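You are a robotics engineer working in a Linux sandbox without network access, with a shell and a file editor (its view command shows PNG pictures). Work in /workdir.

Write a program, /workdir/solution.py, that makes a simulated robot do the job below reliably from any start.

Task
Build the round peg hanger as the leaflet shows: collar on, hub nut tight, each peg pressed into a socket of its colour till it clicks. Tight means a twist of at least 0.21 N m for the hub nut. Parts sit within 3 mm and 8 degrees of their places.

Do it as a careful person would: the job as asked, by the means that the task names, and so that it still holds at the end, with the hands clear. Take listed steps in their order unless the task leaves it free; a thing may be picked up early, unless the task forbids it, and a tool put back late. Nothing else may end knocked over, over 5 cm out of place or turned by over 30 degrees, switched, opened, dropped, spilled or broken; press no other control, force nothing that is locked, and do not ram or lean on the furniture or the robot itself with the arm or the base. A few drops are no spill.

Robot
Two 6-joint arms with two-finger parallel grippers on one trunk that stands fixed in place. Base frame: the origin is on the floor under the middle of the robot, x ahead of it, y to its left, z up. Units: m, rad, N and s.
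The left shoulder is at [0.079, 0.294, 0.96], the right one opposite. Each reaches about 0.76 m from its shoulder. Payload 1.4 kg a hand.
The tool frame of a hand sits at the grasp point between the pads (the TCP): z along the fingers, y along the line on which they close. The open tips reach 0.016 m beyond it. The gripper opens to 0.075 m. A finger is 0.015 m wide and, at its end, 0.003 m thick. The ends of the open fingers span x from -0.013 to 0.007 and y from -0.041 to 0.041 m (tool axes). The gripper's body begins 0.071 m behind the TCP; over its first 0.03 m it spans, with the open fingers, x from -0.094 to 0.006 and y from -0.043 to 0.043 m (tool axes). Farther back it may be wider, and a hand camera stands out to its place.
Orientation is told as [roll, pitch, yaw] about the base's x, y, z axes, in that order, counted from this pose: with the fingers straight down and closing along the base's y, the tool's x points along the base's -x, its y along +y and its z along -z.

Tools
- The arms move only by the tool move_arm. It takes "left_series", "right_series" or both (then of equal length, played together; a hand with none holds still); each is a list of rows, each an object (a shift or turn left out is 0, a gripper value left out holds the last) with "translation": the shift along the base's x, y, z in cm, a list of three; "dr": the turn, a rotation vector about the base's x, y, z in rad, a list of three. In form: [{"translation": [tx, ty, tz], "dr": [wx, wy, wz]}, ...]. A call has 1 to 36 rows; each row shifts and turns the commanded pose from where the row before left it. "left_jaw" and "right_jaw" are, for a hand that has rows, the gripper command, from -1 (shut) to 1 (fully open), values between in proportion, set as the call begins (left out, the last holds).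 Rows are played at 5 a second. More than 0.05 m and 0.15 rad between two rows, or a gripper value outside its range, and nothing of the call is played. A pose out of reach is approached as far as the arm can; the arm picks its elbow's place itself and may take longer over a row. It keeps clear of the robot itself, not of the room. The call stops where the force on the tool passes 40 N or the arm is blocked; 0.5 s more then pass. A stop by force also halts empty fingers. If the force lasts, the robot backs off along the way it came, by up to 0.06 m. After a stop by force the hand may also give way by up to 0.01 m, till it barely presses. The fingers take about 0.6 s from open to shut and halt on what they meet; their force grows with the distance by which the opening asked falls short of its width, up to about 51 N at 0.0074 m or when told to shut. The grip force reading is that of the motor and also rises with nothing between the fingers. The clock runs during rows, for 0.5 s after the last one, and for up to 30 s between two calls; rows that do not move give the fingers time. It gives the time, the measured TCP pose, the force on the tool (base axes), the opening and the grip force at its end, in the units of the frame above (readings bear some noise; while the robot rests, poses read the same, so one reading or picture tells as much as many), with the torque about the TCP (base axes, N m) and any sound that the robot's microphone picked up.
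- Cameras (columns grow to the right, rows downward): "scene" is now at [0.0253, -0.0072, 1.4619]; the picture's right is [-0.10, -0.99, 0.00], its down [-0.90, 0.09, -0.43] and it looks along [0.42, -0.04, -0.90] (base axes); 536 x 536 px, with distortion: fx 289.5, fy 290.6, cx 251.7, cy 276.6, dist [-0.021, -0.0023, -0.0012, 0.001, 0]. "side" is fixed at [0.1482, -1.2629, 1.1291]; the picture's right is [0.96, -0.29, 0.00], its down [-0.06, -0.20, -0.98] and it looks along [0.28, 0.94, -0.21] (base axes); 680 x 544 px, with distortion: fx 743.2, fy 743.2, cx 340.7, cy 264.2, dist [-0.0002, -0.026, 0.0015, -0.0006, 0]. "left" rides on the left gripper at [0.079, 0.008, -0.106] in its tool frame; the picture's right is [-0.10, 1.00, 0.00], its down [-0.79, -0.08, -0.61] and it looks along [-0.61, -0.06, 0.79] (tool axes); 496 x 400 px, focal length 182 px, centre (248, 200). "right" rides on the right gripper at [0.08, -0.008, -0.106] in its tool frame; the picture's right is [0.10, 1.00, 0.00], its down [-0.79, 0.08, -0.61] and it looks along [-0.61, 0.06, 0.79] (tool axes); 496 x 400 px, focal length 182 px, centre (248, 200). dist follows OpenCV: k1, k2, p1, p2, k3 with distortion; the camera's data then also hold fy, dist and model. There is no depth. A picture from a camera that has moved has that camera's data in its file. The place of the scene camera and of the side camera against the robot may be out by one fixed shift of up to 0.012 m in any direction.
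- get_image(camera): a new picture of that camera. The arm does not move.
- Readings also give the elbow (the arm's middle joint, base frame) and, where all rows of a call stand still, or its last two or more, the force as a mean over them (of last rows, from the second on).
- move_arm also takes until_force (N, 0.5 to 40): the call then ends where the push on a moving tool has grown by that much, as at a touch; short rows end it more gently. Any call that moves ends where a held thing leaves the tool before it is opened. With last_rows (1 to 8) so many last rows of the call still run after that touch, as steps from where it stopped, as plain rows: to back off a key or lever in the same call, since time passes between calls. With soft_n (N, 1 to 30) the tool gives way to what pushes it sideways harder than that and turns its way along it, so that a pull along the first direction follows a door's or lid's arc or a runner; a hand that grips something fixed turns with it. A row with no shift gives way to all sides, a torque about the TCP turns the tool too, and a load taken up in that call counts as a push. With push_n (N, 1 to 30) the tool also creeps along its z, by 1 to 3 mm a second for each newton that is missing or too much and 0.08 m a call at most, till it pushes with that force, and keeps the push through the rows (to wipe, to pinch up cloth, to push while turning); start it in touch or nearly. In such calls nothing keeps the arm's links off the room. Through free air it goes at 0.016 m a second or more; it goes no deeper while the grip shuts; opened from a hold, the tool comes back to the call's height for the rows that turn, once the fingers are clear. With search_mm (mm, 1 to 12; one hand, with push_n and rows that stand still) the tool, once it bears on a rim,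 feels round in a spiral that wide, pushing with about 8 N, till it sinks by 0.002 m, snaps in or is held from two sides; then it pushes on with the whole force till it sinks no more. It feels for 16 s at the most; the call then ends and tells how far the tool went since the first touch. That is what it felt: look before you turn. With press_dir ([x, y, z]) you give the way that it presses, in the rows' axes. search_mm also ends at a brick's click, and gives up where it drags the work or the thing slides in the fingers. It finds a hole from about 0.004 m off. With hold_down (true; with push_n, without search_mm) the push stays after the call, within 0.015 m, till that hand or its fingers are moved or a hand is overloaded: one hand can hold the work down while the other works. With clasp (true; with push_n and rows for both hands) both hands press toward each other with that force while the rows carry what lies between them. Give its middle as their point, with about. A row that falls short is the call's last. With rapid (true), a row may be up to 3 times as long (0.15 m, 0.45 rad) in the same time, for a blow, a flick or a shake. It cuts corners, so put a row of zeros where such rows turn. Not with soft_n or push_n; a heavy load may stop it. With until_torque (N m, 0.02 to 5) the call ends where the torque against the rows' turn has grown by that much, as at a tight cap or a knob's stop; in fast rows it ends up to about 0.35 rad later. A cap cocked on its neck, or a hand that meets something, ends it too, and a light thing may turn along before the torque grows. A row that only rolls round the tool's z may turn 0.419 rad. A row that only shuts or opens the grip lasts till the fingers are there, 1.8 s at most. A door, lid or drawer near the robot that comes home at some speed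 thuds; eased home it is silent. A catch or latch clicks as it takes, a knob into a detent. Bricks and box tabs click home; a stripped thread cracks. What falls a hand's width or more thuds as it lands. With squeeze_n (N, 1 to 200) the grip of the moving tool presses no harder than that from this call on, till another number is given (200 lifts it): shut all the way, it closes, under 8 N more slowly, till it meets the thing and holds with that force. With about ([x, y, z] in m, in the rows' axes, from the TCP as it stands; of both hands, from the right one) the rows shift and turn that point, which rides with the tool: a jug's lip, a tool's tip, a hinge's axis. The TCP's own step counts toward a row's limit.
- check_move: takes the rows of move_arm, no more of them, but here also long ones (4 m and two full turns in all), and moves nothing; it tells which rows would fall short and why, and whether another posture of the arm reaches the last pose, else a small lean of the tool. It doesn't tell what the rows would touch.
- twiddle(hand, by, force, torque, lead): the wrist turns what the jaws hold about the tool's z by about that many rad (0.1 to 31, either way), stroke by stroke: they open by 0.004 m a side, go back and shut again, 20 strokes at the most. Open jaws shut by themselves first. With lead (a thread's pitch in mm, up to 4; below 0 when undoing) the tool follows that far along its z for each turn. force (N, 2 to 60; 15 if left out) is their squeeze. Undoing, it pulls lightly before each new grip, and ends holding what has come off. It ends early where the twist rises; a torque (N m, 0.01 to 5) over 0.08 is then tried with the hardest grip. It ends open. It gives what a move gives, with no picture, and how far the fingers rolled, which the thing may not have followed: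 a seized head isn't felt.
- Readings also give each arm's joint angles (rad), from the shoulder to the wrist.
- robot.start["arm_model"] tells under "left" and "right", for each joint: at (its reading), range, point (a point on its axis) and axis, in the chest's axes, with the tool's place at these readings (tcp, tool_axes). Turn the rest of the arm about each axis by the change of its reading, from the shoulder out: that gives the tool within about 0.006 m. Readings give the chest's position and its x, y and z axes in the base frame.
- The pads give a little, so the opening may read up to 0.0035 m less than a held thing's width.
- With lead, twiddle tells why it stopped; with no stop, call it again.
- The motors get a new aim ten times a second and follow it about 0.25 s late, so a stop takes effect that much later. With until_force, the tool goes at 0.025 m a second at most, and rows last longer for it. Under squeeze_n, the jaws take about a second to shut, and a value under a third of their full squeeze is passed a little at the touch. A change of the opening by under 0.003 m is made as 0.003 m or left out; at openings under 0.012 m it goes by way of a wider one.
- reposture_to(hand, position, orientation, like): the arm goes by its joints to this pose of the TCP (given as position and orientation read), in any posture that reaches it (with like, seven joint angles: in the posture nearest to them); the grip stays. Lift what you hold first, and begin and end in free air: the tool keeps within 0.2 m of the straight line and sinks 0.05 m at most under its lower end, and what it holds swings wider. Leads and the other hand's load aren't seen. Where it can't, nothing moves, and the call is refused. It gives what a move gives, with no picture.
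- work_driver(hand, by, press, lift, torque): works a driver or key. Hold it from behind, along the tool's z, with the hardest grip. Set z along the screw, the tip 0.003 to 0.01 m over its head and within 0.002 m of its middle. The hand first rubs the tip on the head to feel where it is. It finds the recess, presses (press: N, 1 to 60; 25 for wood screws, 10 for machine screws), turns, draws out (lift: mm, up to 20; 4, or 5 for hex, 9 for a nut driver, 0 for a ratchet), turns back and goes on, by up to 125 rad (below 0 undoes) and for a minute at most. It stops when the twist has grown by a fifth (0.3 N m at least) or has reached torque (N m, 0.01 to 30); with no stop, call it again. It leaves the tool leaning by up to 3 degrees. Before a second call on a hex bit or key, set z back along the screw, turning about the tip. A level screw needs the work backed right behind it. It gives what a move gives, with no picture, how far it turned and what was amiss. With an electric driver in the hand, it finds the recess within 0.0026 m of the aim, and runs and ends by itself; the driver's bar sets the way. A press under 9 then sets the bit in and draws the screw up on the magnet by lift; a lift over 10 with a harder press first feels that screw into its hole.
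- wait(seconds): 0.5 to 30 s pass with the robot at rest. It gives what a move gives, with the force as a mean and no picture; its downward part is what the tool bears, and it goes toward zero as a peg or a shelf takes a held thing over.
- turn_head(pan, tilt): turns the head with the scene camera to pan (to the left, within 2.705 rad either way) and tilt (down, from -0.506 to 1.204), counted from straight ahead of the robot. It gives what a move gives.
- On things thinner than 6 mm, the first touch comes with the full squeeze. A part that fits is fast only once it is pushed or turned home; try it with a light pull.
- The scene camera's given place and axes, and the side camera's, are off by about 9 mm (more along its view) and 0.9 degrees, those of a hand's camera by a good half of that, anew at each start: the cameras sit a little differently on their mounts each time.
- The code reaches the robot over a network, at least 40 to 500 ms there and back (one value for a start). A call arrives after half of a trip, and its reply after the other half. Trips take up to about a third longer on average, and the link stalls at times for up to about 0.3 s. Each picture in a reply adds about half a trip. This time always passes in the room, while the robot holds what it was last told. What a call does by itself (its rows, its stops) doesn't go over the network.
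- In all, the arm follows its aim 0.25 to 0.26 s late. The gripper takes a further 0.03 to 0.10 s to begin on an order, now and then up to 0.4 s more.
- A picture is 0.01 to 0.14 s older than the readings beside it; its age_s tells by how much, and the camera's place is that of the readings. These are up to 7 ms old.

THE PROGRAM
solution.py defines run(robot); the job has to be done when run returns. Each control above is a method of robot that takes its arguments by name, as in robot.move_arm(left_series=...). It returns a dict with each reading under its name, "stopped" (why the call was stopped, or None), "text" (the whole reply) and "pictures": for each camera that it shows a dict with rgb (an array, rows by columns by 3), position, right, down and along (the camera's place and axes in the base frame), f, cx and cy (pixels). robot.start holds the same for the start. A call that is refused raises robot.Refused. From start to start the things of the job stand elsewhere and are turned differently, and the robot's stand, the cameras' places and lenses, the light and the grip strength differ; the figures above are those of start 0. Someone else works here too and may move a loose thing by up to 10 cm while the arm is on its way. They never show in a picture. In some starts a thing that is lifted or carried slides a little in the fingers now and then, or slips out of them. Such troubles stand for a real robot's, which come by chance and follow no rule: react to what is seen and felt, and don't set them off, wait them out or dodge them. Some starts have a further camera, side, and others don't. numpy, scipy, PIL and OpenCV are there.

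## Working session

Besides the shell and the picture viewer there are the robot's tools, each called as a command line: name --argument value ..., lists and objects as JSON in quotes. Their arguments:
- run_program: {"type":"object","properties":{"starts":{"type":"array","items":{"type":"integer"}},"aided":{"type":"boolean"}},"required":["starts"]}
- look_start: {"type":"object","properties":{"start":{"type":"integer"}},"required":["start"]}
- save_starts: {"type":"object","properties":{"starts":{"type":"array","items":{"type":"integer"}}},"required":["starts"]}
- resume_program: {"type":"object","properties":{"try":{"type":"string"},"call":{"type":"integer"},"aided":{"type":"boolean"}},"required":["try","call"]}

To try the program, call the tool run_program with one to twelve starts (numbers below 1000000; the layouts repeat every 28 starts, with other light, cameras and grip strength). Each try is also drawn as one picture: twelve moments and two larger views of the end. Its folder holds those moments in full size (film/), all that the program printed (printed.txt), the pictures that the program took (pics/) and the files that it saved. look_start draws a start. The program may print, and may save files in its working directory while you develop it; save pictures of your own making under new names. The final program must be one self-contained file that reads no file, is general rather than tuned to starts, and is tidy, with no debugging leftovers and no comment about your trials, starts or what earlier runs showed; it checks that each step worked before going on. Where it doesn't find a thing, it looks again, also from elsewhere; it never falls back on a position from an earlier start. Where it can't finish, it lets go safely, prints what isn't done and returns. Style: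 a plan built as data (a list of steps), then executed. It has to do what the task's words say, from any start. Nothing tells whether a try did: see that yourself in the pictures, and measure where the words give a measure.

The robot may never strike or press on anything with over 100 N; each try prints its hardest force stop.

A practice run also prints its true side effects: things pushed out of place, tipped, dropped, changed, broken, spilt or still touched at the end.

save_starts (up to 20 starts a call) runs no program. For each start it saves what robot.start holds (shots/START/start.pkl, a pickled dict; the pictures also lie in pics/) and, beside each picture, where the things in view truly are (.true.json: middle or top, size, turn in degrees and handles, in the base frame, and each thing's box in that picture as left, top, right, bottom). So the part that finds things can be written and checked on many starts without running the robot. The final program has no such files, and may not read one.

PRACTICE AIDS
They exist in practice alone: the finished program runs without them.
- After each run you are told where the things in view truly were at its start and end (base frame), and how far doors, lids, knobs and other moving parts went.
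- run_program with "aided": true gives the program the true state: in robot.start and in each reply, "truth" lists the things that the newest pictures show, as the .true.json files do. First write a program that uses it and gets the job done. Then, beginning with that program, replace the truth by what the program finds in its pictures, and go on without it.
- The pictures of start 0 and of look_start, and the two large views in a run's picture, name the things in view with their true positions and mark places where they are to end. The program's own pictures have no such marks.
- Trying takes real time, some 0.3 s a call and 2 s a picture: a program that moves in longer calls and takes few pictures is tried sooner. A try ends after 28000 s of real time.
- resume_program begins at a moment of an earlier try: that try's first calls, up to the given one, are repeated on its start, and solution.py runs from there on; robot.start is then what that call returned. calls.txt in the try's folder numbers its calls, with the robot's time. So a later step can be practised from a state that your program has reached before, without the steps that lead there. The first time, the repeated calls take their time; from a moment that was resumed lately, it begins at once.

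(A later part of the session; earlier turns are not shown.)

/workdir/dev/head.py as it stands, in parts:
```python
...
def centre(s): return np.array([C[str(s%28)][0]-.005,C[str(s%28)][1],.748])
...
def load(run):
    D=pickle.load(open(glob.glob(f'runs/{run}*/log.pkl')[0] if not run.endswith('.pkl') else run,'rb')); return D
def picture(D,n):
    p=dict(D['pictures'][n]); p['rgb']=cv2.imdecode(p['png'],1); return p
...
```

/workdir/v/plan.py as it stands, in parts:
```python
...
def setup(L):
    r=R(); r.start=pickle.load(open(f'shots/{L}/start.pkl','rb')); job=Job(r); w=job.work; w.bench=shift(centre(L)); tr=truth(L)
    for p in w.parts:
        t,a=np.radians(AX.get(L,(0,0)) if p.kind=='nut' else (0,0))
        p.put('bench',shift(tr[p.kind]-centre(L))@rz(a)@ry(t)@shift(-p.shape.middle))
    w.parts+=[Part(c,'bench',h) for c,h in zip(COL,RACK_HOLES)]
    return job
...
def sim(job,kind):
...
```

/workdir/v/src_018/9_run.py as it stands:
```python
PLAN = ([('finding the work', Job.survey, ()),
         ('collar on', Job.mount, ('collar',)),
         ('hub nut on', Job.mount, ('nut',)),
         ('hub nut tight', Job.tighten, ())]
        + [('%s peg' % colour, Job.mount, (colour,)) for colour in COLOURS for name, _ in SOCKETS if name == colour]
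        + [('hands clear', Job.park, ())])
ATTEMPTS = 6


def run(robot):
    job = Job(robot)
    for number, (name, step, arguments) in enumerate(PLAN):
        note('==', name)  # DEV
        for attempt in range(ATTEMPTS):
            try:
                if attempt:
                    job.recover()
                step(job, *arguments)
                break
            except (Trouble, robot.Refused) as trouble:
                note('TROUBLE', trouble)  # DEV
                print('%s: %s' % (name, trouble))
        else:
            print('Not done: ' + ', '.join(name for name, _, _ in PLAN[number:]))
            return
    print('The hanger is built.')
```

```bash
cd /workdir && cat src/8_job.py src/9_run.py
```

```text
# ---------------------------------------------------------------- the job

Place = namedtuple('Place', 'on pose sunk seat')
Way = namedtuple('Way', 'cost arm part spin hold place')
PRESSES, LIGHT_PRESS = (14.0, 20.0, 26.0, 31.0), 3.0
# Heights over the mouth of a hole: to line up at, to feel for it at, and at which a part has gone in.
HOVER, FEEL, ENTERED = 0.004, -0.0065, -0.003
# How far off a socket still catches a peg, the heights at which the peg waits to click, and the height that counts as home.
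FUNNEL, BUMP, HOME = 0.0018, (0.0028, 0.0078), 0.0024
PRESS_RAMP = np.array([0.35, 0.55, 0.7, 0.85, 1, 1, 1, 1, 0.5, 0])
FREE_SPOTS = grid([-0.1, 0, 0.1], [-0.17, 0.17], [0])
# The twist that the wrist reads while the nut runs free, and how much more is asked of it.
IDLE_TWIST, TIGHT_TWIST, SLIP_TWIST = 0.10, 0.38, 0.28


class Job(Station):
    def __init__(self, robot):
        super().__init__(robot)
        self.least_press, self.entered = 0, None

    # -------- choosing

    def seats(self, kind):
        taken = [part.seat for part in self.work.parts]
        return [Place('wheel', pose, True, i) for i, (name, pose) in enumerate(SEATS) if name == kind and i not in taken]

    def ways(self, parts, places):
        """For each part (rows) and each place (columns), the easiest way to bring it there."""
        shape, ways = parts[0].shape, {}
        for arm in self.arms:
            held = self.held(arm)
            holds, awkward = (inv(held.pose)[None], 0) if held else holds_of(shape)
            taking = [(np.zeros((1, 1)), np.eye(4)[None, None]) if part is held else
                      Room(self.work, part).best_spins(arm, shape, [self.work.where(part)], holds)
                      for part in parts if part is held or not isinstance(part.on, Arm)]
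            usable = np.flatnonzero(np.min([cost[0] for cost, _ in taking] + [np.full(len(holds), np.inf)], axis=0) < np.inf)
            if not len(usable):
                continue
            room = Room(self.work, parts[0] if len(parts) == 1 else None)
            force = PRESSES[-2] if isinstance(shape, Peg) and places[0].on == 'wheel' else 0
            putting, turns = room.best_spins(arm, shape, [self.work.frame(p.on) @ p.pose for p in places], holds[usable], force)
            for (i, part), (j, place) in itertools.product(enumerate(parts), enumerate(places)):
                cost, spins = taking[i]
                total = (cost[0] + awkward)[usable] + putting[j] + 0.3 * (arm is not self.active)
                k = total.argmin()
                way = Way(total[k], arm, part, spins[0, usable[k]], holds[usable[k]], place._replace(pose=place.pose @ turns[j, k]))
                ways[i, j] = min(way, ways.get((i, j), way), key=lambda way: way.cost)
        nowhere = Way(np.inf, None, None, None, None, None)
        return [[ways.get((i, j), nowhere) for j in range(len(places))] for i in range(len(parts))]

    def detour(self, part, seats):
        """The easiest way to a place where a part can be taken anew, so that it then gets to a seat."""
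        room, shape = Room(self.work, part), part.shape
        spots = sorted(FREE_SPOTS, key=lambda spot: -room.gaps(apply(self.work.bench, disc(0.03, 0.01, 0.03, *spot[:2])))[0].min())
        places = [Place('bench', at_rest(shape, R, spot), False, None) for spot in spots[:3] for R in shape.laid_in]
        if isinstance(shape, Peg):
            standing = [other.pose[:3, 3] for other in self.work.parts if other.on == 'bench']
            places += [Place('bench', hole, True, None) for hole in RACK_HOLES if all(norm(hole[:3, 3] - p) > 0.02 for p in standing)]
        there = sorted((way for way in self.ways([part], places)[0] if way.cost < np.inf), key=lambda way: way.cost)
        was, best = (part.on, part.pose, part.sunk), Way(np.inf, None, None, None, None, None)
        for way in there:
            if way.cost < best.cost:
                part.put(*way.place)
                onward = min(other.cost for other in self.ways([part], seats)[0])
                best = min(best, way._replace(cost=way.cost + onward + 2), key=lambda way: way.cost)
        part.put(*was)
        return best

    def choose(self, kind):
        """The next part of a kind and its way. One that is under way or loose comes first, and far seats before near ones."""
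        parts, seats = [part for part in self.work.parts if part.kind == kind and not part.done], self.seats(kind)
        parts = [part for part in parts if part.seat is not None or not part.sunk][:1] or parts
        if parts[0].seat is not None:
            seats = [Place('wheel', SEATS[parts[0].seat][1], True, parts[0].seat)]
        ways = self.ways(parts, seats)
        pairs = zip(*linear_sum_assignment([[min(way.cost, 99) for way in row] for row in ways]))
        i, j = max(pairs, key=lambda pair: seats[pair[1]].pose[0, 3] + 0.03 * (ways[pair[0]][pair[1]].arm is self.active))
        way = ways[i][j]
        if way.cost > 7 and parts[i].seat is None:
            way = min(way, self.detour(parts[i], seats if len(parts) == 1 else [seats[j]]), key=lambda way: way.cost)
        if way.cost == np.inf:
            raise Trouble('no hand can bring the %s part to its seat' % kind)
        note('way', kind, way.arm.hand, 'cost %.1f' % way.cost, way.part.pose[:3, 3] * 1000, 'to', way.place.on, way.place.seat, 'tilt %.0f' % np.degrees(lean(way.hold @ DOWN)), 'hold', way.hold[:3, 3] * 1000)  # DEV
        return way

    # -------- handling

    def keep_track(self, arm, part):
        """Looks from a hand, follows a loose part if it has shifted a little, and tells whether it is still there."""
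        self.sights = [self.look(arm)]
        fit, pose = Guess(1, part.pose) if part.sunk else self.sights[0].follow(part)
        note('again fit %.2f' % fit, (pose - part.pose)[:3, 3] * 1000) if not part.sunk else 0  # DEV
        if fit > POOR_FIT:
            part.pose = pose
        return fit > POOR_FIT

    def take(self, arm, part, hold):
        """Comes down on a part, shuts the fingers on it and notes how they hold it."""
        def goal(gap):
            T = self.work.where(part) @ hold
            toward = np.array([0, 0, 1]) - T[2, 1] * T[:3, 1]
            return shift(gap * toward / norm(toward)) @ T
        self.aimed_at = goal(0)
        self.fly(arm, self.raised(arm, goal(0.025)), part.shape.opening)
        for gap in (0.025, 0.002):
            if not self.keep_track(arm, part):
                part.put(None)
                raise Trouble('the %s part is no longer where it was' % part.kind)
            arm.travel([goal(gap)], step=0.025)
        arm.settle(goal(0), np.zeros(3), 0.0015, 0.0015, tries=3)
        arm.grip()
        if not part.shape.widths[0] < arm.width < part.shape.widths[1]:
            note('grip', 'width %.1f' % (arm.width * 1000))  # DEV
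            part.put(None)
            raise Trouble('the fingers missed the %s part' % part.kind)
        self.keep_track(arm, part)
        out = untwist(inv(arm.tool()) @ goal(0))
        note('grip', 'width %.1f' % (arm.width * 1000), out * 1000)  # DEV
        held = twist(out * [1, 0, 1, 0, 1, 0]) @ inv(hold)
        if part.sunk:
            held[:3, 3] = (inv(arm.tool()) @ self.work.where(part))[:3, 3]
        part.put(arm, held)

    def goal(self, part, place, gap):
        """The tool's pose that puts a held part this high over its place."""
        return up(gap) @ self.work.frame(place.on) @ place.pose @ inv(part.pose)

    def at_mouth(self, part, place, offset):
        """The tool's pose that puts the tip of a held part this far off the mouth of its place."""
        return shift(offset) @ self.goal(part, place, part.shape.entry(place.pose))

    def off_mouth(self, arm, part, place):
        """How far a picture puts the tip of a held part off the mouth of its place."""
        self.look(arm)
        offset = -arm.miss(self.at_mouth(part, place, np.zeros(3)), part.tip())
        note('off', offset * 1000, 'lean', self.work.where(part)[:2, 2] * 57.3)  # DEV
        return offset

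    def touch_down(self, arm, part, place):
        """Lines a held part up and lowers it on to the mouth. The shoulder alone does that, since it goes truest."""
        arm.travel([self.at_mouth(part, place, HOVER * arm.slant(part.tip())[0])], step=0.005)
        for tries in range(4):
            offset, (shifts, turns) = self.off_mouth(arm, part, place), arm.slant(part.tip())
            if norm(offset - offset[2] * shifts) < 0.0008 + 0.0002 * tries or tries == 3:
                break
            arm.nudge(self.at_mouth(part, place, shifts * np.clip(offset[2], HOVER - 0.001, HOVER + 0.0015)), part.tip())
        path = arm.q - np.outer(np.linspace(0, max(offset[2], 0) + 0.0025, 5)[1:], turns)
        arm.play(arm.led(np.vstack([path, arm.motors(self.at_mouth(part, place, [[0, 0, FEEL / 1.5], [0, 0, FEEL]]))[0]])))
        return self.off_mouth(arm, part, place)

    def wiggle(self, arm, part, place, radius, depth):
        """Rubs the tip of a held part lightly round the mouth, in a spiral out and back."""
        k = np.arange(18)
        offsets = apply(rz(1.15 * k), [radius, 0, 0]) * ramp(np.minimum(k + 1, 17 - k), 0, 6)[:, None] + [0, 0, depth - 0.0035]
        note('wiggle')  # DEV
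        arm.press(self.at_mouth(part, place, np.vstack([offsets, [0, 0, FEEL]])), 0, part.tip())
        return self.off_mouth(arm, part, place)

    def push(self, arm, part, place, high):
        """Pushes a part home from this high over its place, harder each time till a peg clicks. Tells whether it got there."""
        entry, clicks = part.shape.entry(place.pose), part.shape.clicks and place.on == 'wheel'
        gaps = np.arange(high - 0.003, 0.001, -0.004)
        for force in PRESSES[self.least_press:] if clicks else (LIGHT_PRESS,):
            self.entered = place if high < entry + ENTERED else None
            try:
                arm.press(self.goal(part, place, np.r_[gaps, 0 * PRESS_RAMP]), np.r_[0 * gaps, force * PRESS_RAMP], part.tip())
            except Trouble:
                if 'snap' not in arm.heard:
                    raise
            note('press', force, arm.heard, arm.reply[arm.hand + '_wrist_force'])  # DEV
            if 'snap' in arm.heard:
                self.least_press = max(PRESSES.index(force) - 1, 0) if clicks else 0
                return True
            *across, depth = self.off_mouth(arm, part, place)
            high, gaps = entry + depth, gaps[:0]
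            note('pressed', np.r_[across, high] * 1000)  # DEV
            if not clicks or not BUMP[0] < high < BUMP[1] or norm(across) > 0.005:
                break
        return abs(high) < HOME / 2 and norm(across) < 0.0025 if clicks else depth < ENTERED

    def feel_in(self, arm, part, place, tries):
        """Sets the tip of a held part on the mouth of its place, rubs it in if need be, and pushes. Tells whether it went in."""
        *across, depth = self.touch_down(arm, part, place)
        if part.shape.clicks and place.on == 'wheel':
            if depth > ENTERED and (tries or norm(across) > FUNNEL):
                *across, depth = self.wiggle(arm, part, place, 0.004 + 0.0005 * tries, depth)
        else:
            for radius in (0.005, 0.0065):
                if depth > ENTERED:
                    *across, depth = self.wiggle(arm, part, place, radius + 0.001 * tries, depth)
            if depth > ENTERED:
                return False
        return norm(across) < 0.005 and self.push(arm, part, place, part.shape.entry(place.pose) + depth)

    def set_in(self, arm, part, place):
        """Gets a held part into a place. If it misses, it tries again as though the part had turned a little between the fingers."""
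        taken = part.pose
        for tries, turned in enumerate((0, 0, 0.05, -0.05, 0.1, -0.1)):
            arm.travel([self.at_mouth(part, place, [0, 0, 0.012])], step=0.005 if tries else 0.025)
            self.entered = place if tries else None
            sight = self.look(arm)
            if tries and arm.miss(self.at_mouth(part, place, np.zeros(3)), part.tip())[2] > 0:
                raise Trouble('the %s part sticks half way' % part.kind)
            self.entered, part.pose = None, taken
            same, slid = sight.in_hand(part)
            if slid.fit > max(same.fit + (0.25, 0.1)[tries > 0], 0.6):
                taken = slid.pose
            part.pose = ry(turned) @ taken
            if self.feel_in(arm, part, place, tries):
                return
        self.entered, part.pose = None, taken
        raise Trouble('the %s part does not go in' % part.kind)

    def bring(self, arm, part, place):
        """Lifts a held part, carries it to a place and sets it in or down."""
        self.aimed_at = self.goal(part, place, 0)
        arm.travel([up(0.02) @ arm.tool()], step=0.01)
        self.fly(arm, self.raised(arm, self.aimed_at))
        self.look(arm)
        if place.sunk:
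            return self.set_in(arm, part, place)
        arm.travel([self.goal(part, place, 0.012)], step=0.025)
        self.look(arm)
        arm.travel([self.goal(part, place, -0.001)], step=0.004)

    def release(self, arm, part, place):
        """Lets a part go at a place and lifts the hand clear of it."""
        part.put(*place if place.sunk else [None])
        part.done, self.entered, self.sights = place.seat is not None and 'snap' in arm.heard, None, []
        arm.let_go(part.shape.opening)
        arm.travel([up(0.03) @ arm.tool()], step=0.02)

    def check_seat(self, part, sight):
        """Measures how high a part stands over its seat, and so whether it is home."""
        seat = SEATS[part.seat][1]
        fit, pose = sight.on_seat(part, np.arange(min(seat[2, 3], SNUG_Z), seat[2, 3] + part.shape.entry(seat) + 0.001, 0.002))
        note('seat', part.kind, part.seat, 'high %.1f' % ((pose - seat)[2, 3] * 1000), 'fit %.2f' % fit)  # DEV
        if part.done:  # DEV
            return  # DEV
        if fit < POOR_FIT:
            return part.put(None)
        part.pose[2, 3], part.done = pose[2, 3], pose[2, 3] < seat[2, 3] + HOME

    # -------- the steps of the plan

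    def mount(self, kind, count):
        """Brings parts of a kind to their seats till so many are home."""
        parts = [part for part in self.work.parts if part.kind == kind]
        for _ in range(5):
            for part in parts:
                if part.seat is not None and not part.done:
                    self.check_seat(part, self.look_toward(apply(self.work.wheel, part.pose[:3, 3]), 0.1, self.arms))
                if part.on is None:
                    self.find(part)
            if sum(part.done for part in parts) >= count:
                return
            _, arm, part, spin, hold, place = self.choose(kind)
            begun, high = part.seat is not None, part.pose[2, 3] - place.pose[2, 3]
            if part.on is not arm:
                part.pose = part.pose @ spin
                place = place._replace(pose=up(-high) @ part.pose) if begun else place
                self.take(arm, part, hold)
            if not begun:
                self.bring(arm, part, place)
            elif not self.push(arm, part, place, high):
                self.set_in(arm, part, place)
            self.release(arm, part, place)
            if part.done:  # DEV
                self.check_seat(part, self.look(arm))  # DEV
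        raise Trouble('the %s part does not get to its seat' % kind)

    def longest_stroke(self, nut):
        """The arm and hold that turn the nut farthest in one go, with the first and last heading of that stroke."""
        room, hub, choices = Room(self.work, nut), self.work.where(nut)[:3, 3], []
        for arm, tilt in itertools.product(self.arms, np.radians(np.arange(0, 46, 5))):
            out = hub - arm_base(arm.hand)
            headings = np.arctan2(out[1], out[0]) + spread(1.7, 0.1)
            hold = hold_at(nut.shape.grip_z, 0, tilt, nut.shape.pads[0])
            fine = room.cost(arm, shift(hub) @ rz(headings) @ hold, nut.shape.opening, PRESSES[0], rise=0) < 1.5
            runs = [list(run) for ok, run in itertools.groupby(range(len(fine)), fine.__getitem__) if ok]
            choices += [(len(run) - 30 * abs(tilt - nut.shape.easy_tilt) + (arm is self.active), arm, hold, headings[run[-1]], headings[run[0]])
                        for run in runs if len(run) > 6]
        if not choices:
            raise Trouble('no hand can turn the nut')
        return max(choices, key=lambda choice: choice[0])[1:]

    def tighten(self):
        """Screws the nut down stroke by stroke. The hand bears down, which keeps the wheel from turning along."""
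        nut = next(part for part in self.work.parts if part.kind == 'nut')
        arm, hold, first, last = self.longest_stroke(nut)
        note('strokes', arm.hand, first, last, np.degrees(lean(hold @ DOWN)))  # DEV
        axis = inv(hold)[:3, 3]

        def at(headings, sink=0.0):
            return shift(self.work.where(nut)[:3, 3]) @ up(-sink * THREAD_PITCH / (2 * np.pi)) @ rz(headings) @ hold

        def sweep(start, end):
            return np.linspace(start, end, int(abs(end - start) / 0.13) + 2)[1:]
        self.aimed_at = at(first)
        self.fly(arm, self.raised(arm, at(first)), nut.shape.opening)
        self.look(arm)
        arm.travel([up(0.002) @ at(first)], step=0.025)
        heading = first
        for _ in range(60):
            sight = self.look(arm, nut)
            if sight.support(2) > 0.3:
                nut.pose = sight.poses[2]
            free = (nut.pose[2, 3] - SNUG_Z - 0.0004) / THREAD_PITCH * 2 * np.pi
            arm.settle(at(heading), axis, 0.001, 0.0012, tries=3)
            arm.grip()
            note('stroke', 'z %.2f' % (nut.pose[2, 3] * 1000), 'width %.1f' % (arm.width * 1000))  # DEV
            if not nut.shape.widths[0] < arm.width < nut.shape.widths[1]:
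                raise Trouble('the fingers missed the nut')
            start, twists = heading, [0.0]
            if free > 0.3:
                headings = sweep(start, max(start - free, last))
                arm.press(at(headings, start - headings), 5.0, axis)
                heading = headings[-1]
                note('free', heading, arm.twist_felt())  # DEV
            for heading in sweep(heading, last) if free <= 0.3 else ():
                arm.press([at(heading, start - heading)], 8 + 12 * np.clip(twists[-1], 0, 0.5), axis)
                twists.append(arm.twist_felt() - IDLE_TWIST)
                note('turn %.2f twist %.2f' % (heading, twists[-1]))  # DEV
                if min(twists[-2:]) > TIGHT_TWIST or min(twists[-4:]) > SLIP_TWIST:
                    self.glance(arm)  # DEV
                    arm.let_go(nut.shape.opening)
                    self.look(arm, nut)  # DEV
                    arm.travel([up(0.03) @ arm.tool()], step=0.02)
                    self.look_from_above()
                    return
            arm.let_go(nut.shape.opening)
            arm.glide(arm.motors(at(sweep(heading, first), start - heading))[0])
            nut.pose = up((heading - start) * THREAD_PITCH / (2 * np.pi)) @ nut.pose
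            heading = first
        raise Trouble('the nut does not get tight')

    def recover(self):
        """Gets the working hand clear after a trouble, and notes what it has lost."""
        arm = self.active
        if arm is None:
            return
        if self.aimed_at is not None:
            arm.failed_at.append(self.aimed_at)
        part = self.held(arm)
        if part and self.entered and arm.width > part.shape.widths[0]:
            arm.travel([self.at_mouth(part, self.entered, [0, 0, FEEL])], step=0.004)
            self.release(arm, part, self.entered)
        elif part:
            arm.grip()
            if arm.width < part.shape.widths[0]:
                part.put(None)
                self.sights = []
        if not self.held(arm):
            arm.let_go(max(arm.opening, Ring.opening))
        self.entered = None
        self.rise(arm)
PLAN = ([('finding the work', Job.survey, ()),
         ('collar on', Job.mount, ('collar', 1)),
         ('hub nut on', Job.mount, ('nut', 1)),
         ('hub nut tight', Job.tighten, ())]
        + [('%s peg %d' % (colour, count), Job.mount, (colour, count))
           for colour in COLOURS for count in range(1, 1 + sum(name == colour for name, _ in SOCKETS))]
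        + [('hands clear', Job.park, ())])
ATTEMPTS = 6


def run(robot):
    job = Job(robot)
    job = Exp(robot) if "Exp" in globals() else job  # DEV
    for number, (name, step, arguments) in enumerate(PLAN):
        note('==', name)  # DEV
        for attempt in range(ATTEMPTS):
            try:
                if attempt:
                    job.recover()
                step(job, *arguments)
                break
            except (Trouble, robot.Refused) as trouble:
                note('TROUBLE', trouble)  # DEV
                print('%s: %s' % (name, trouble))
        else:
            print('Not done: ' + ', '.join(name for name, _, _ in PLAN[number:]))
            return
    print('The hanger is built.')
```

```bash
cd /workdir && cat src/debug.py dev/sol.py dev/head.py off.sh st.py n.sh v/plan.py
```

```text
import pickle, copy, time, sys
np.set_printoptions(precision=1, suppress=True, linewidth=250)
DBG = dict(calls=0, t=0.0, pics=0, sights=[], moves=[], lines=[], t0=time.time())


def note(*a):
    DBG['lines'].append('%3d %5.0f ' % (DBG['calls'], DBG['t']) + ' '.join(str(x) for x in a))


def keep(sight):
    view, sight.view = sight.view, None
    DBG['sights'].append((DBG['calls'], view.number, pickle.dumps(sight)))
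    sight.view = view


def _state(self):
    return {k: v for k, v in self.__dict__.items() if k not in ('robot', 'reply', 'sights')}


Arm.__getstate__ = _state
Job.__getstate__ = _state
_view_init = View.__init__


def _init(self, picture):
    _view_init(self, picture)
    self.number = picture.get('number')


View.__init__ = _init
DBG['pictures'] = {}


class Spy:
    def __init__(self, robot):
        self._r, self.start, self.Refused = robot, robot.start, robot.Refused

    def __getattr__(self, name):
        def call(**k):
            DBG['calls'] += 1
            r = getattr(self._r, name)(**k)
            DBG['t'] = r.get('t', DBG['t'])
            for p in (r.get('pictures') or {}).values():
                p['number'] = DBG['calls']
                DBG['pictures'][DBG['calls']] = {**{a: b for a, b in p.items() if a != 'rgb'}, 'png': cv2.imencode('.png', np.ascontiguousarray(p['rgb']))[1]}
            if 'truth' in r:
                DBG.setdefault('truth', {})[DBG['calls']] = r['truth']
            extra = {a: b for a, b in r.items() if a not in self.start and 'mean force' not in a and a != 'taken' and a != 'stops so far' and 'allow a turn' not in a and a not in ('truth',)}
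            if extra and name != 'check_move':
                note('reply', name, extra)
            return r
        return call


_play = Arm.play


def _logged(self, aims, opening=None):
    q0, a0 = self.q.copy(), self.aim.copy()
    try:
        _play(self, aims, opening)
    finally:
        DBG['moves'].append(dict(call=DBG['calls'], hand=self.hand, q0=q0, a0=a0, aims=np.array(aims), q=self.q.copy(), width=self.width, who=sys._getframe(1).f_code.co_name,
                                 lag=self.lag.copy(), force=self.reply[self.hand + '_wrist_force'], torque=self.reply[self.hand + '_ft_torque'], t=self.reply['t']))


Arm.play = _logged
_run = run


def run(robot):
    try:
        _run(Spy(robot))
    finally:
        open('notes.txt', 'w').write('\n'.join(DBG['lines']) + '\n')
        pickle.dump({k: v for k, v in DBG.items()}, open('log.pkl', 'wb'))
        print('calls', DBG['calls'], 'sim s', DBG['t'], 'real s', round(time.time() - DBG['t0']))
import sys, types, pickle
_m = sys.modules['sol'] = types.ModuleType('sol')
for _n, _c in list(globals().items()):
    if isinstance(_c, type) and _c.__module__ == Trouble.__module__ and _c is not Trouble:
        setattr(_m, _n, _c)
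for _c in list(vars(_m).values()):
    if isinstance(_c, type):
        _c.__module__ = 'sol'
import pickle,json,time,glob,sys
from PIL import Image
np.set_printoptions(precision=2,suppress=True,linewidth=220)
C=json.load(open('dev/centres.json'))
def truth(s):
    T={}
    for f in glob.glob(f'shots/{s}/pics/*.true.json'):
        d=json.load(open(f))
        for t in (d if isinstance(d,list) else d.get('things',d)):
            if 'hub' in t['name']: T[t['name'][4:]]=np.array(t['centre'])
    return T
COL=[dict(r='red',b='blue',w='white',y='yellow')[c] for c in 'yyyrrrybbbrbwwwwww']
def centre(s): return np.array([C[str(s%28)][0]-.005,C[str(s%28)][1],.748])
def note(*a): print(*a)
def keep(s): pass
def load(run):
    D=pickle.load(open(glob.glob(f'runs/{run}*/log.pkl')[0] if not run.endswith('.pkl') else run,'rb')); return D
def picture(D,n):
    p=dict(D['pictures'][n]); p['rgb']=cv2.imdecode(p['png'],1); return p
def sights(D,want=None):
    out=[]
    for call,n,s in D['sights']:
        if want is not None and n not in want: continue
        s=pickle.loads(s); s.number=n
        for p in s.work.parts: p.shape=SHAPES[p.kind]
        if n in D['pictures']:
            s.view=View(picture(D,n)); s.balance()
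            out.append(s)
    return out
def draw(s,scale=2,crop=None,edges=True):
    im=cv2.resize(np.clip(s.view.rgb,0,255).astype(np.uint8),None,fx=scale,fy=scale,interpolation=cv2.INTER_CUBIC)
    if edges:
        P,n,i,o,ow=s.paint().edges(2.5)
        for u,v in (s.view.pixels(P)+.5)*scale-.5: im[int(round(v)),int(round(u))]=(255,0,255)
    if crop is not None:
        l,t,r,b=[int(c*scale) for c in crop]; im=im[max(t,0):b,max(l,0):r]
    return im
def sheet(ims,out,cols):
    h=max(i.shape[0] for i in ims); w=max(i.shape[1] for i in ims)
    W=np.zeros((h*((len(ims)+cols-1)//cols),w*cols,3),np.uint8)
    for k,im in enumerate(ims): W[k//cols*h:k//cols*h+im.shape[0],k%cols*w:k%cols*w+im.shape[1]]=im
    Image.fromarray(W).save(out)
def scatter(sets,xr,yr,title='',size=330,step=10,ystep=None):
    im=np.full((size,size,3),255,np.uint8)
    f=lambda x,y:(int((x-xr[0])/(xr[1]-xr[0])*size),int(size-(y-yr[0])/(yr[1]-yr[0])*size))
    ystep=ystep or step
    for x in np.arange(np.ceil(xr[0]/step),xr[1]/step)*step: cv2.line(im,f(x,yr[0]),f(x,yr[1]),(120,)*3 if abs(x)<1e-9 else (225,)*3)
    for y in np.arange(np.ceil(yr[0]/ystep),yr[1]/ystep)*ystep: cv2.line(im,f(xr[0],y),f(xr[1],y),(120,)*3 if abs(y)<1e-9 else (225,)*3)
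    for (xs,ys),c in zip(sets,[(220,0,0),(0,0,220),(0,150,0),(200,120,0),(150,0,150),(0,150,150)]*3):
        for x,y in zip(xs,ys): cv2.circle(im,f(x,y),1,c,-1)
    cv2.putText(im,title,(4,14),0,.45,(0,0,0)); cv2.rectangle(im,(0,0),(size-1,size-1),(0,0,0))
    return im
def revive(blob,pic):
    s=pickle.loads(blob); s.view=View({**pic,'rgb':cv2.imdecode(pic['png'],1)})
    for p in s.work.parts: p.shape=SHAPES[p.kind]
    s.balance(); return s
#!/bin/bash
# off.sh test.py [args]: run a test offline with the sources
cd /workdir; f=$1; shift
cat src/[1-9]_*.py dev/sol.py dev/head.py $f > v/_off_$$.py; python3 v/_off_$$.py "$@"; rm v/_off_$$.py
# st.py runs... : one line for each part that was carried
import sys,re,glob
for r in sys.argv[1:]:
  for f in sorted(glob.glob(f'/workdir/runs/{r}*/notes.txt')):
    print('#',f.split('/')[3]); out=''
    for l in open(f):
        w=re.sub(r'[\[\],]',' ',l).split()
        if len(w)<3: continue
        k=w[2]
        if k=='way':
            print(out) if out else 0; out='%s %s%s t%s c%s>%s '%(w[0],w[3][:3],w[4][0].upper(),w[w.index('tilt')+1],w[6],w[w.index('tilt')-1])
        elif k=='off': x,y,z=map(float,w[3:6]); out+=('(%.0f,%.0f,%.1f)'%(x,y,z) if z<1 else '.')
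        elif k=='wiggle': out+='W'
        elif k=='press': out+=' P%d%s'%(float(w[3]),'S' if 'snap' in l else '')
        elif k=='pressed': out+='=%s '%w[5]
        elif k=='seat': out+=' h%s/%s'%(w[6],w[8])
        elif k=='in' and float(w[5])-float(w[4])>.1: out+=' slid%s/%s(%s)'%(w[4],w[5],','.join(w[6:9]))
        elif k=='TROUBLE': out+=' !'+('stop'+w[w.index('N')-1]+'N' if 'limit at' in l else ' '.join(w[3:])[-34:])
        elif k=='find': out+=' find'+w[7]
    print(out)
#!/bin/bash
# n.sh run from to [grep -v pattern]: the notes between two calls
awk -v a=$2 -v b=$3 '$1>=a && $1<=b' /workdir/runs/$1*/notes.txt | grep -v -E "${4:-zzzz}" | sed 's/  */ /g; s/\[ /[/g; s/; the commanded.*//; s/(the readings.*//' | cut -c1-${W:-170}
class R: pass
AX={3:(48,-88),14:(48,-88),21:(48,180),20:(28,-88),25:(28,-88),7:(90,-90),9:(90,178)}
def setup(L):
    r=R(); r.start=pickle.load(open(f'shots/{L}/start.pkl','rb')); job=Job(r); w=job.work; w.bench=shift(centre(L)); tr=truth(L)
    for p in w.parts:
        t,a=np.radians(AX.get(L,(0,0)) if p.kind=='nut' else (0,0))
        p.put('bench',shift(tr[p.kind]-centre(L))@rz(a)@ry(t)@shift(-p.shape.middle))
    w.parts+=[Part(c,'bench',h) for c,h in zip(COL,RACK_HOLES)]
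    return job
def note(*a): pass
def sim(job,kind):
    out=''
    for _ in range(3):
        try: way=job.choose(kind)
        except Trouble as t: return out+kind[0].upper()+'XXX '
        job.active=way.arm; way.part.put(*way.place); t=np.degrees(np.arctan2(-way.hold[2,0],-way.hold[2,2]))
        out+='%s%s%.0f%s:%.0f%s'%(kind[0],way.arm.hand[0].upper(),-t,'f' if abs(way.hold[0,1])>.5 else '',way.cost,' ' if way.place.seat is not None else '>')
        if way.place.seat is not None: return out
    return out+'LOOP '
```

```bash
cd /workdir && sed -i 's/def _logged(self, aims, opening=None):/def _logged(self, aims, opening=None, check=False):/; s/        _play(self, aims, opening)/        _play(self, aims, opening, check)/' src/debug.py && cat v/show.py && ./n.sh 020_start115 40 80 "nudge|reply" | head -50; ls runs
```

```text
# show.py run radius_mm cols calls... : crops round the held part (or the TCP) with the model's outline
D=load(sys.argv[1]); rad=float(sys.argv[2])/1000; cols=int(sys.argv[3]); last={n:b for c,n,b in D['sights']}; ims=[]; size=1280//cols
for n in map(int,sys.argv[4:]):
    n=min((k for k in last if k is not None and k>=n)); s=revive(last[n],D['pictures'][n]); part=[p for p in s.work.parts if s.arm is not None and p.on is s.arm]
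    if rad>0 and s.arm is not None:
        w=s.view.window(apply(s.arm.mount@part[0].pose,part[0].shape.middle*.5) if part else apply(s.arm.mount,np.array([0,0,.02])),rad)
    else: w=s.view
    k=size/w.w; im=cv2.resize(np.clip(w.rgb*110/max(np.median(w.rgb),60),0,255).astype(np.uint8),None,fx=k,fy=k,interpolation=cv2.INTER_CUBIC)
    things=[(a,T,[0] if b or a[0][0] not in('hand','unknown') else []) for a,T,b in s.scene(s.poses)[0]]
    for u,v in (w.pixels(Painting(w,things).edges(2)[0])+.5)*k-.5: im[int(round(v)),int(round(u))]=(255,0,255) if rad<=0 else (255,255,255)
    cv2.putText(im,'%d'%n,(1,11),0,.45,(255,255,0)); ims.append(im)
sheet(ims,'v/a.png',cols)
 41 70 look 0 [560 216] [671 259] jump [-1.8 0.2 -1.4] wheel [-0.8 0.6 1.7]
 41 70 find nut [28. -388.] fit 0.71 [31. -389.5 7.6] axis [28. 36.9 -88.6]
 41 70 way nut right cost 16.6 [28.8 -392.4 14.7] to bench None tilt 140 hold [-6.4 0. 3.3]
 43 74 look 0 [396 210] [568 267] jump [0.3 -2.1 -0.2] wheel [-0.7 1.6 1. ]
 43 74 again fit 0.64 [2.9 -1.5 0. ]
 45 77 look 0 [630 268] [797 359] jump [1.7 -0.3 -0. ] wheel [-0.8 1.7 -1.3]
 45 77 again fit 0.76 [-0.6 -0.6 0. ]
 48 81 look 0 [657 207] [786 269] jump [0.1 -0. 0.2] wheel [-0.7 1.8 -0.6]
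 48 81 again fit 0.74 [-0.4 -1.6 -1.7]
 48 81 grip width 28.1 [-0.8 -1.8 2. 1.6 -3.2 2.3]
 51 88 look 0 [456 167] [508 200] jump [4.4 -0.7 -5.9] wheel [-0.4 0.5 1.5]
 53 91 look 0 [217 150] [281 429] jump [1. -1.2 0.4] wheel [0.1 0.9 4.6]
 53 91 look 1 [221 148] [280 430] jump [0.9 -1.3 0.4] wheel [0.1 0.8 5. ]
 53 91 look 2 [221 148] [280 430] jump [0.9 -1.3 0.4] wheel [0.1 0.8 5. ]
 53 91 TROUBLE the right camera does not make out the work
 55 96 way nut right cost 9.9 [6.3 0. 3.6] to bench None tilt 140 hold [-7.1 0. 1.3]
 58 99 look 0 [478 158] [516 192] jump [0.4 0.1 0.7] wheel [-0.3 0.6 2.2]
 60 102 look 0 [260 120] [299 426] jump [-1.3 0.5 0.9] wheel [-1.3 0.8 1. ]
 60 102 look 1 [236 145] [294 428] jump [-1.3 -0.3 1.5] wheel [0.8 1.2 8.1]
 60 102 look 2 [236 145] [294 428] jump [-1.3 -0.3 1.5] wheel [0.8 1.2 8.1]
 60 102 TROUBLE the right camera does not make out the work
 62 107 way nut right cost 12.9 [6.3 0. 3.6] to bench None tilt 140 hold [-7.1 0. 1.3]
 65 110 look 0 [465 151] [508 181] jump [-0.2 -0.1 0. ] wheel [-0.2 0.5 2.9]
 67 112 look 0 [225 143] [283 421] jump [-1.6 -0.3 2.7] wheel [2.7 2.2 13.2]
 67 112 look 1 [218 163] [279 414] jump [-2. -0.5 4. ] wheel [4.7 2.9 11.5]
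 67 112 look 2 [218 163] [279 414] jump [-2. -0.5 4. ] wheel [4.7 2.9 11.5]
 67 112 TROUBLE the right camera does not make out the work
 69 117 way nut right cost 15.8 [6.3 0. 3.6] to bench None tilt 140 hold [-7.1 0. 1.3]
 72 121 look 0 [453 206] [488 240] jump [-1.7 0.5 0.5] wheel [-0.3 0.5 1.9]
 74 123 look 0 [221 133] [262 407] jump [0.6 -0.4 0.6] wheel [1.7 1.6 4.3]
 74 123 look 1 [192 171] [267 418] jump [0.1 -0.3 3.7] wheel [4.7 3.4 7.6]
 74 123 look 2 [192 171] [267 418] jump [0.1 -0.3 3.7] wheel [4.7 3.4 7.6]
 74 123 TROUBLE the right camera does not make out the work
 76 128 way nut right cost 17.0 [6.3 0. 3.6] to bench None tilt 140 hold [-7.1 0. 1.3]
 79 132 look 0 [466 56] [515 78] jump [1.7 -0.2 -1. ] wheel [-0.3 0.4 0.1]
003_start21
004_start3
005_start14
006_start42
007_start35
008_start3
009_start1
010_start11
011_start16
011_start18
012_start18
013_start18
014_start28
014_start31
014_start32
014_start33
014_start37
014_start46
014_start48
014_start49
014_start52
014_start53
014_start63
014_start70
015_start31
016_start28
016_start33
016_start37
016_start48
016_start49
016_start63
016_start70
017_start49
018_start57
018_start69
019_start100
019_start101
019_start102
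019_start103
019_start106
019_start108
019_start109
019_start111
020_start115
020_start129
020_start132
```

```bash
cd /workdir && cat > v/p1.py <<'EOF'
for L in [3,4,7,9,14,20,21,25,5,0,17]:
    t=time.time(); job=setup(L); out=sim(job,'collar')+sim(job,'nut')
    print(L,centre(L)[:2],out,round(time.time()-t,1),flush=True)
EOF
cat v/plan.py v/p1.py > v/p1_.py; ./off.sh v/p1_.py
```

```text
3 [0.39 0.  ] cL-30:2 nR-25:1  0.2
4 [0.54 0.  ] cL-30:2 nR-30:1  0.2
7 [0.39 0.  ] cL5:2 nR-70:7>nL45:2  0.9
9 [0.49 0.  ] cL20:2 nR80:7>nR45:2  0.8
14 [ 0.34 -0.05] cL20:2 nR-20:1  0.2
20 [0.49 0.05] cL5:2 nR-30:1  0.2
21 [ 0.34 -0.15] cR15:2 nR70:10>nR50:3  0.6
25 [ 0.39 -0.15] cR10:2 nR-5:1  0.2
5 [ 0.39 -0.15] cR-10:2 nR-0:0  0.2
0 [ 0.54 -0.1 ] cR-25:2 nR-45:1  0.2
17 [ 0.49 -0.1 ] cL-35:3 nR-0:1  0.1
```

```bash
cd /workdir && ./off.sh v/show.py 020_start115 0 2 53 67
```

```text
(no output)
```

View /workdir/v/a.png

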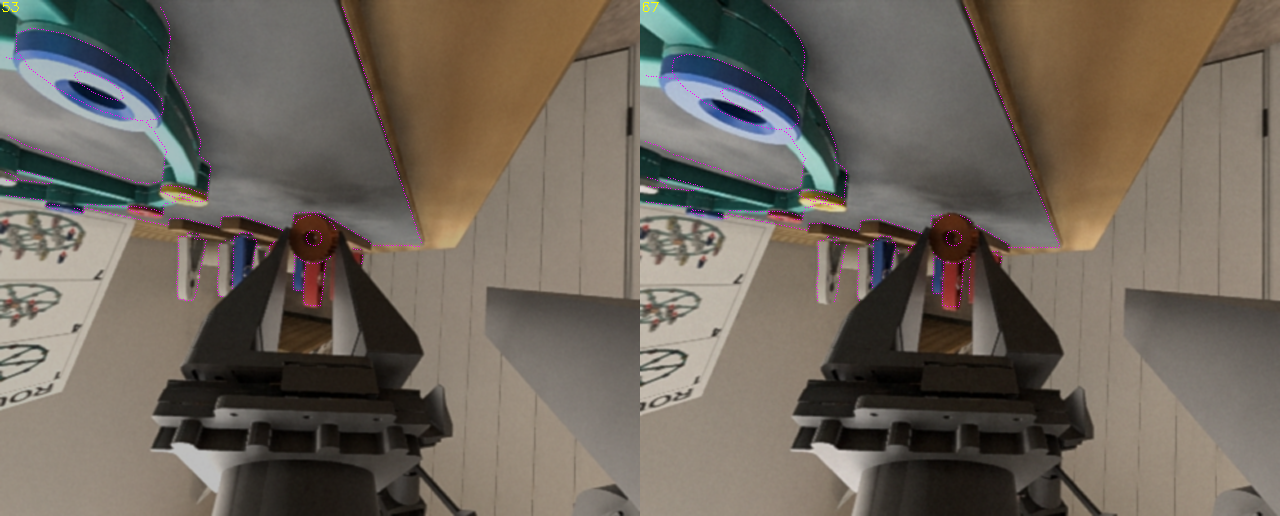

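```bash
cd /workdir && du -sh runs/020_start132 runs/020_start132/* | head; ls runs/020_start132/pics | wc -l; ls runs/020_start132/pics | head -5; df -h /workdir | tail -1; free -m | head -2; tail -3 runs/020_start132/printed.txt
```

```text
173M	runs/020_start132
562
000_left.json
000_left.png
000_right.json
000_right.png
000_scene.json
/dev/vda        252G  3.3G   78G   4% /
               total        used        free      shared  buff/cache   available
Mem:            3984         353        3646          13         209        3631
white peg 4: stopped in row 6 (right hand): the force on the tool passed its limit at 40 N (the readings are from after the stop); the commanded pose is now the measured one
The hanger is built.
calls 758 sim s 1170.0 real s 2203
```

```bash
cd /workdir && ls -la runs/020_start132 | head -20; ls runs/020_start132/pics | sed -n '7,16p;555,562p' | tr '\n' ' '; cat > v/c1.py <<'EOF'
D=load('020_start132'); ks=sorted(D['pictures']); print(len(ks),ks[:6],ks[-4:])
fs=sorted(glob.glob('runs/020_start132/pics/*.png'))
fs=[f for f in fs if '/000_' not in f]; print(len(fs))
for k,f in list(zip(ks,fs))[:3]+list(zip(ks,fs))[-2:]:
    a=picture(D,k)['rgb']; b=np.array(Image.open(f).convert('RGB')); print(k,f,a.shape==b.shape and np.abs(a.astype(int)-b).max())
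EOF
./off.sh v/c1.py
```

```text
total 94360
drwxr-xr-x  4 agent agent     4096 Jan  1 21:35 .
drwxr-xr-x 48 agent agent     4096 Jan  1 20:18 ..
-rw-r--r--  1 agent agent    16156 Jan  1  1970 calls.txt
drwxr-xr-x  2 agent agent     4096 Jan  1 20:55 film
-rw-r--r--  1 agent agent  1261991 Jan  1  1970 film.png
-rw-r--r--  1 agent agent 95167338 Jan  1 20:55 log.pkl
-rw-r--r--  1 agent agent    43094 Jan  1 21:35 notes.txt
drwxr-xr-x  2 agent agent    20480 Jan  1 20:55 pics
-rw-r--r--  1 agent agent      230 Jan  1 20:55 printed.txt
-rw-r--r--  1 agent agent    86941 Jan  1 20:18 solution.py
000_side.json 000_side.png 004_scene.json 004_scene.png 007_right.json 007_right.png 008_right.json 008_right.png 012_left.json 012_left.png 805_right.json 805_right.png 807_right.json 807_right.png 809_right.json 809_right.png 813_right.json 813_right.png 277 [4, 6, 7, 10, 11, 13] [749, 751, 753, 757]
277
4 runs/020_start132/pics/004_scene.png 0
6 runs/020_start132/pics/007_right.png 0
7 runs/020_start132/pics/008_right.png 0
753 runs/020_start132/pics/809_right.png 0
757 runs/020_start132/pics/813_right.png 0
```

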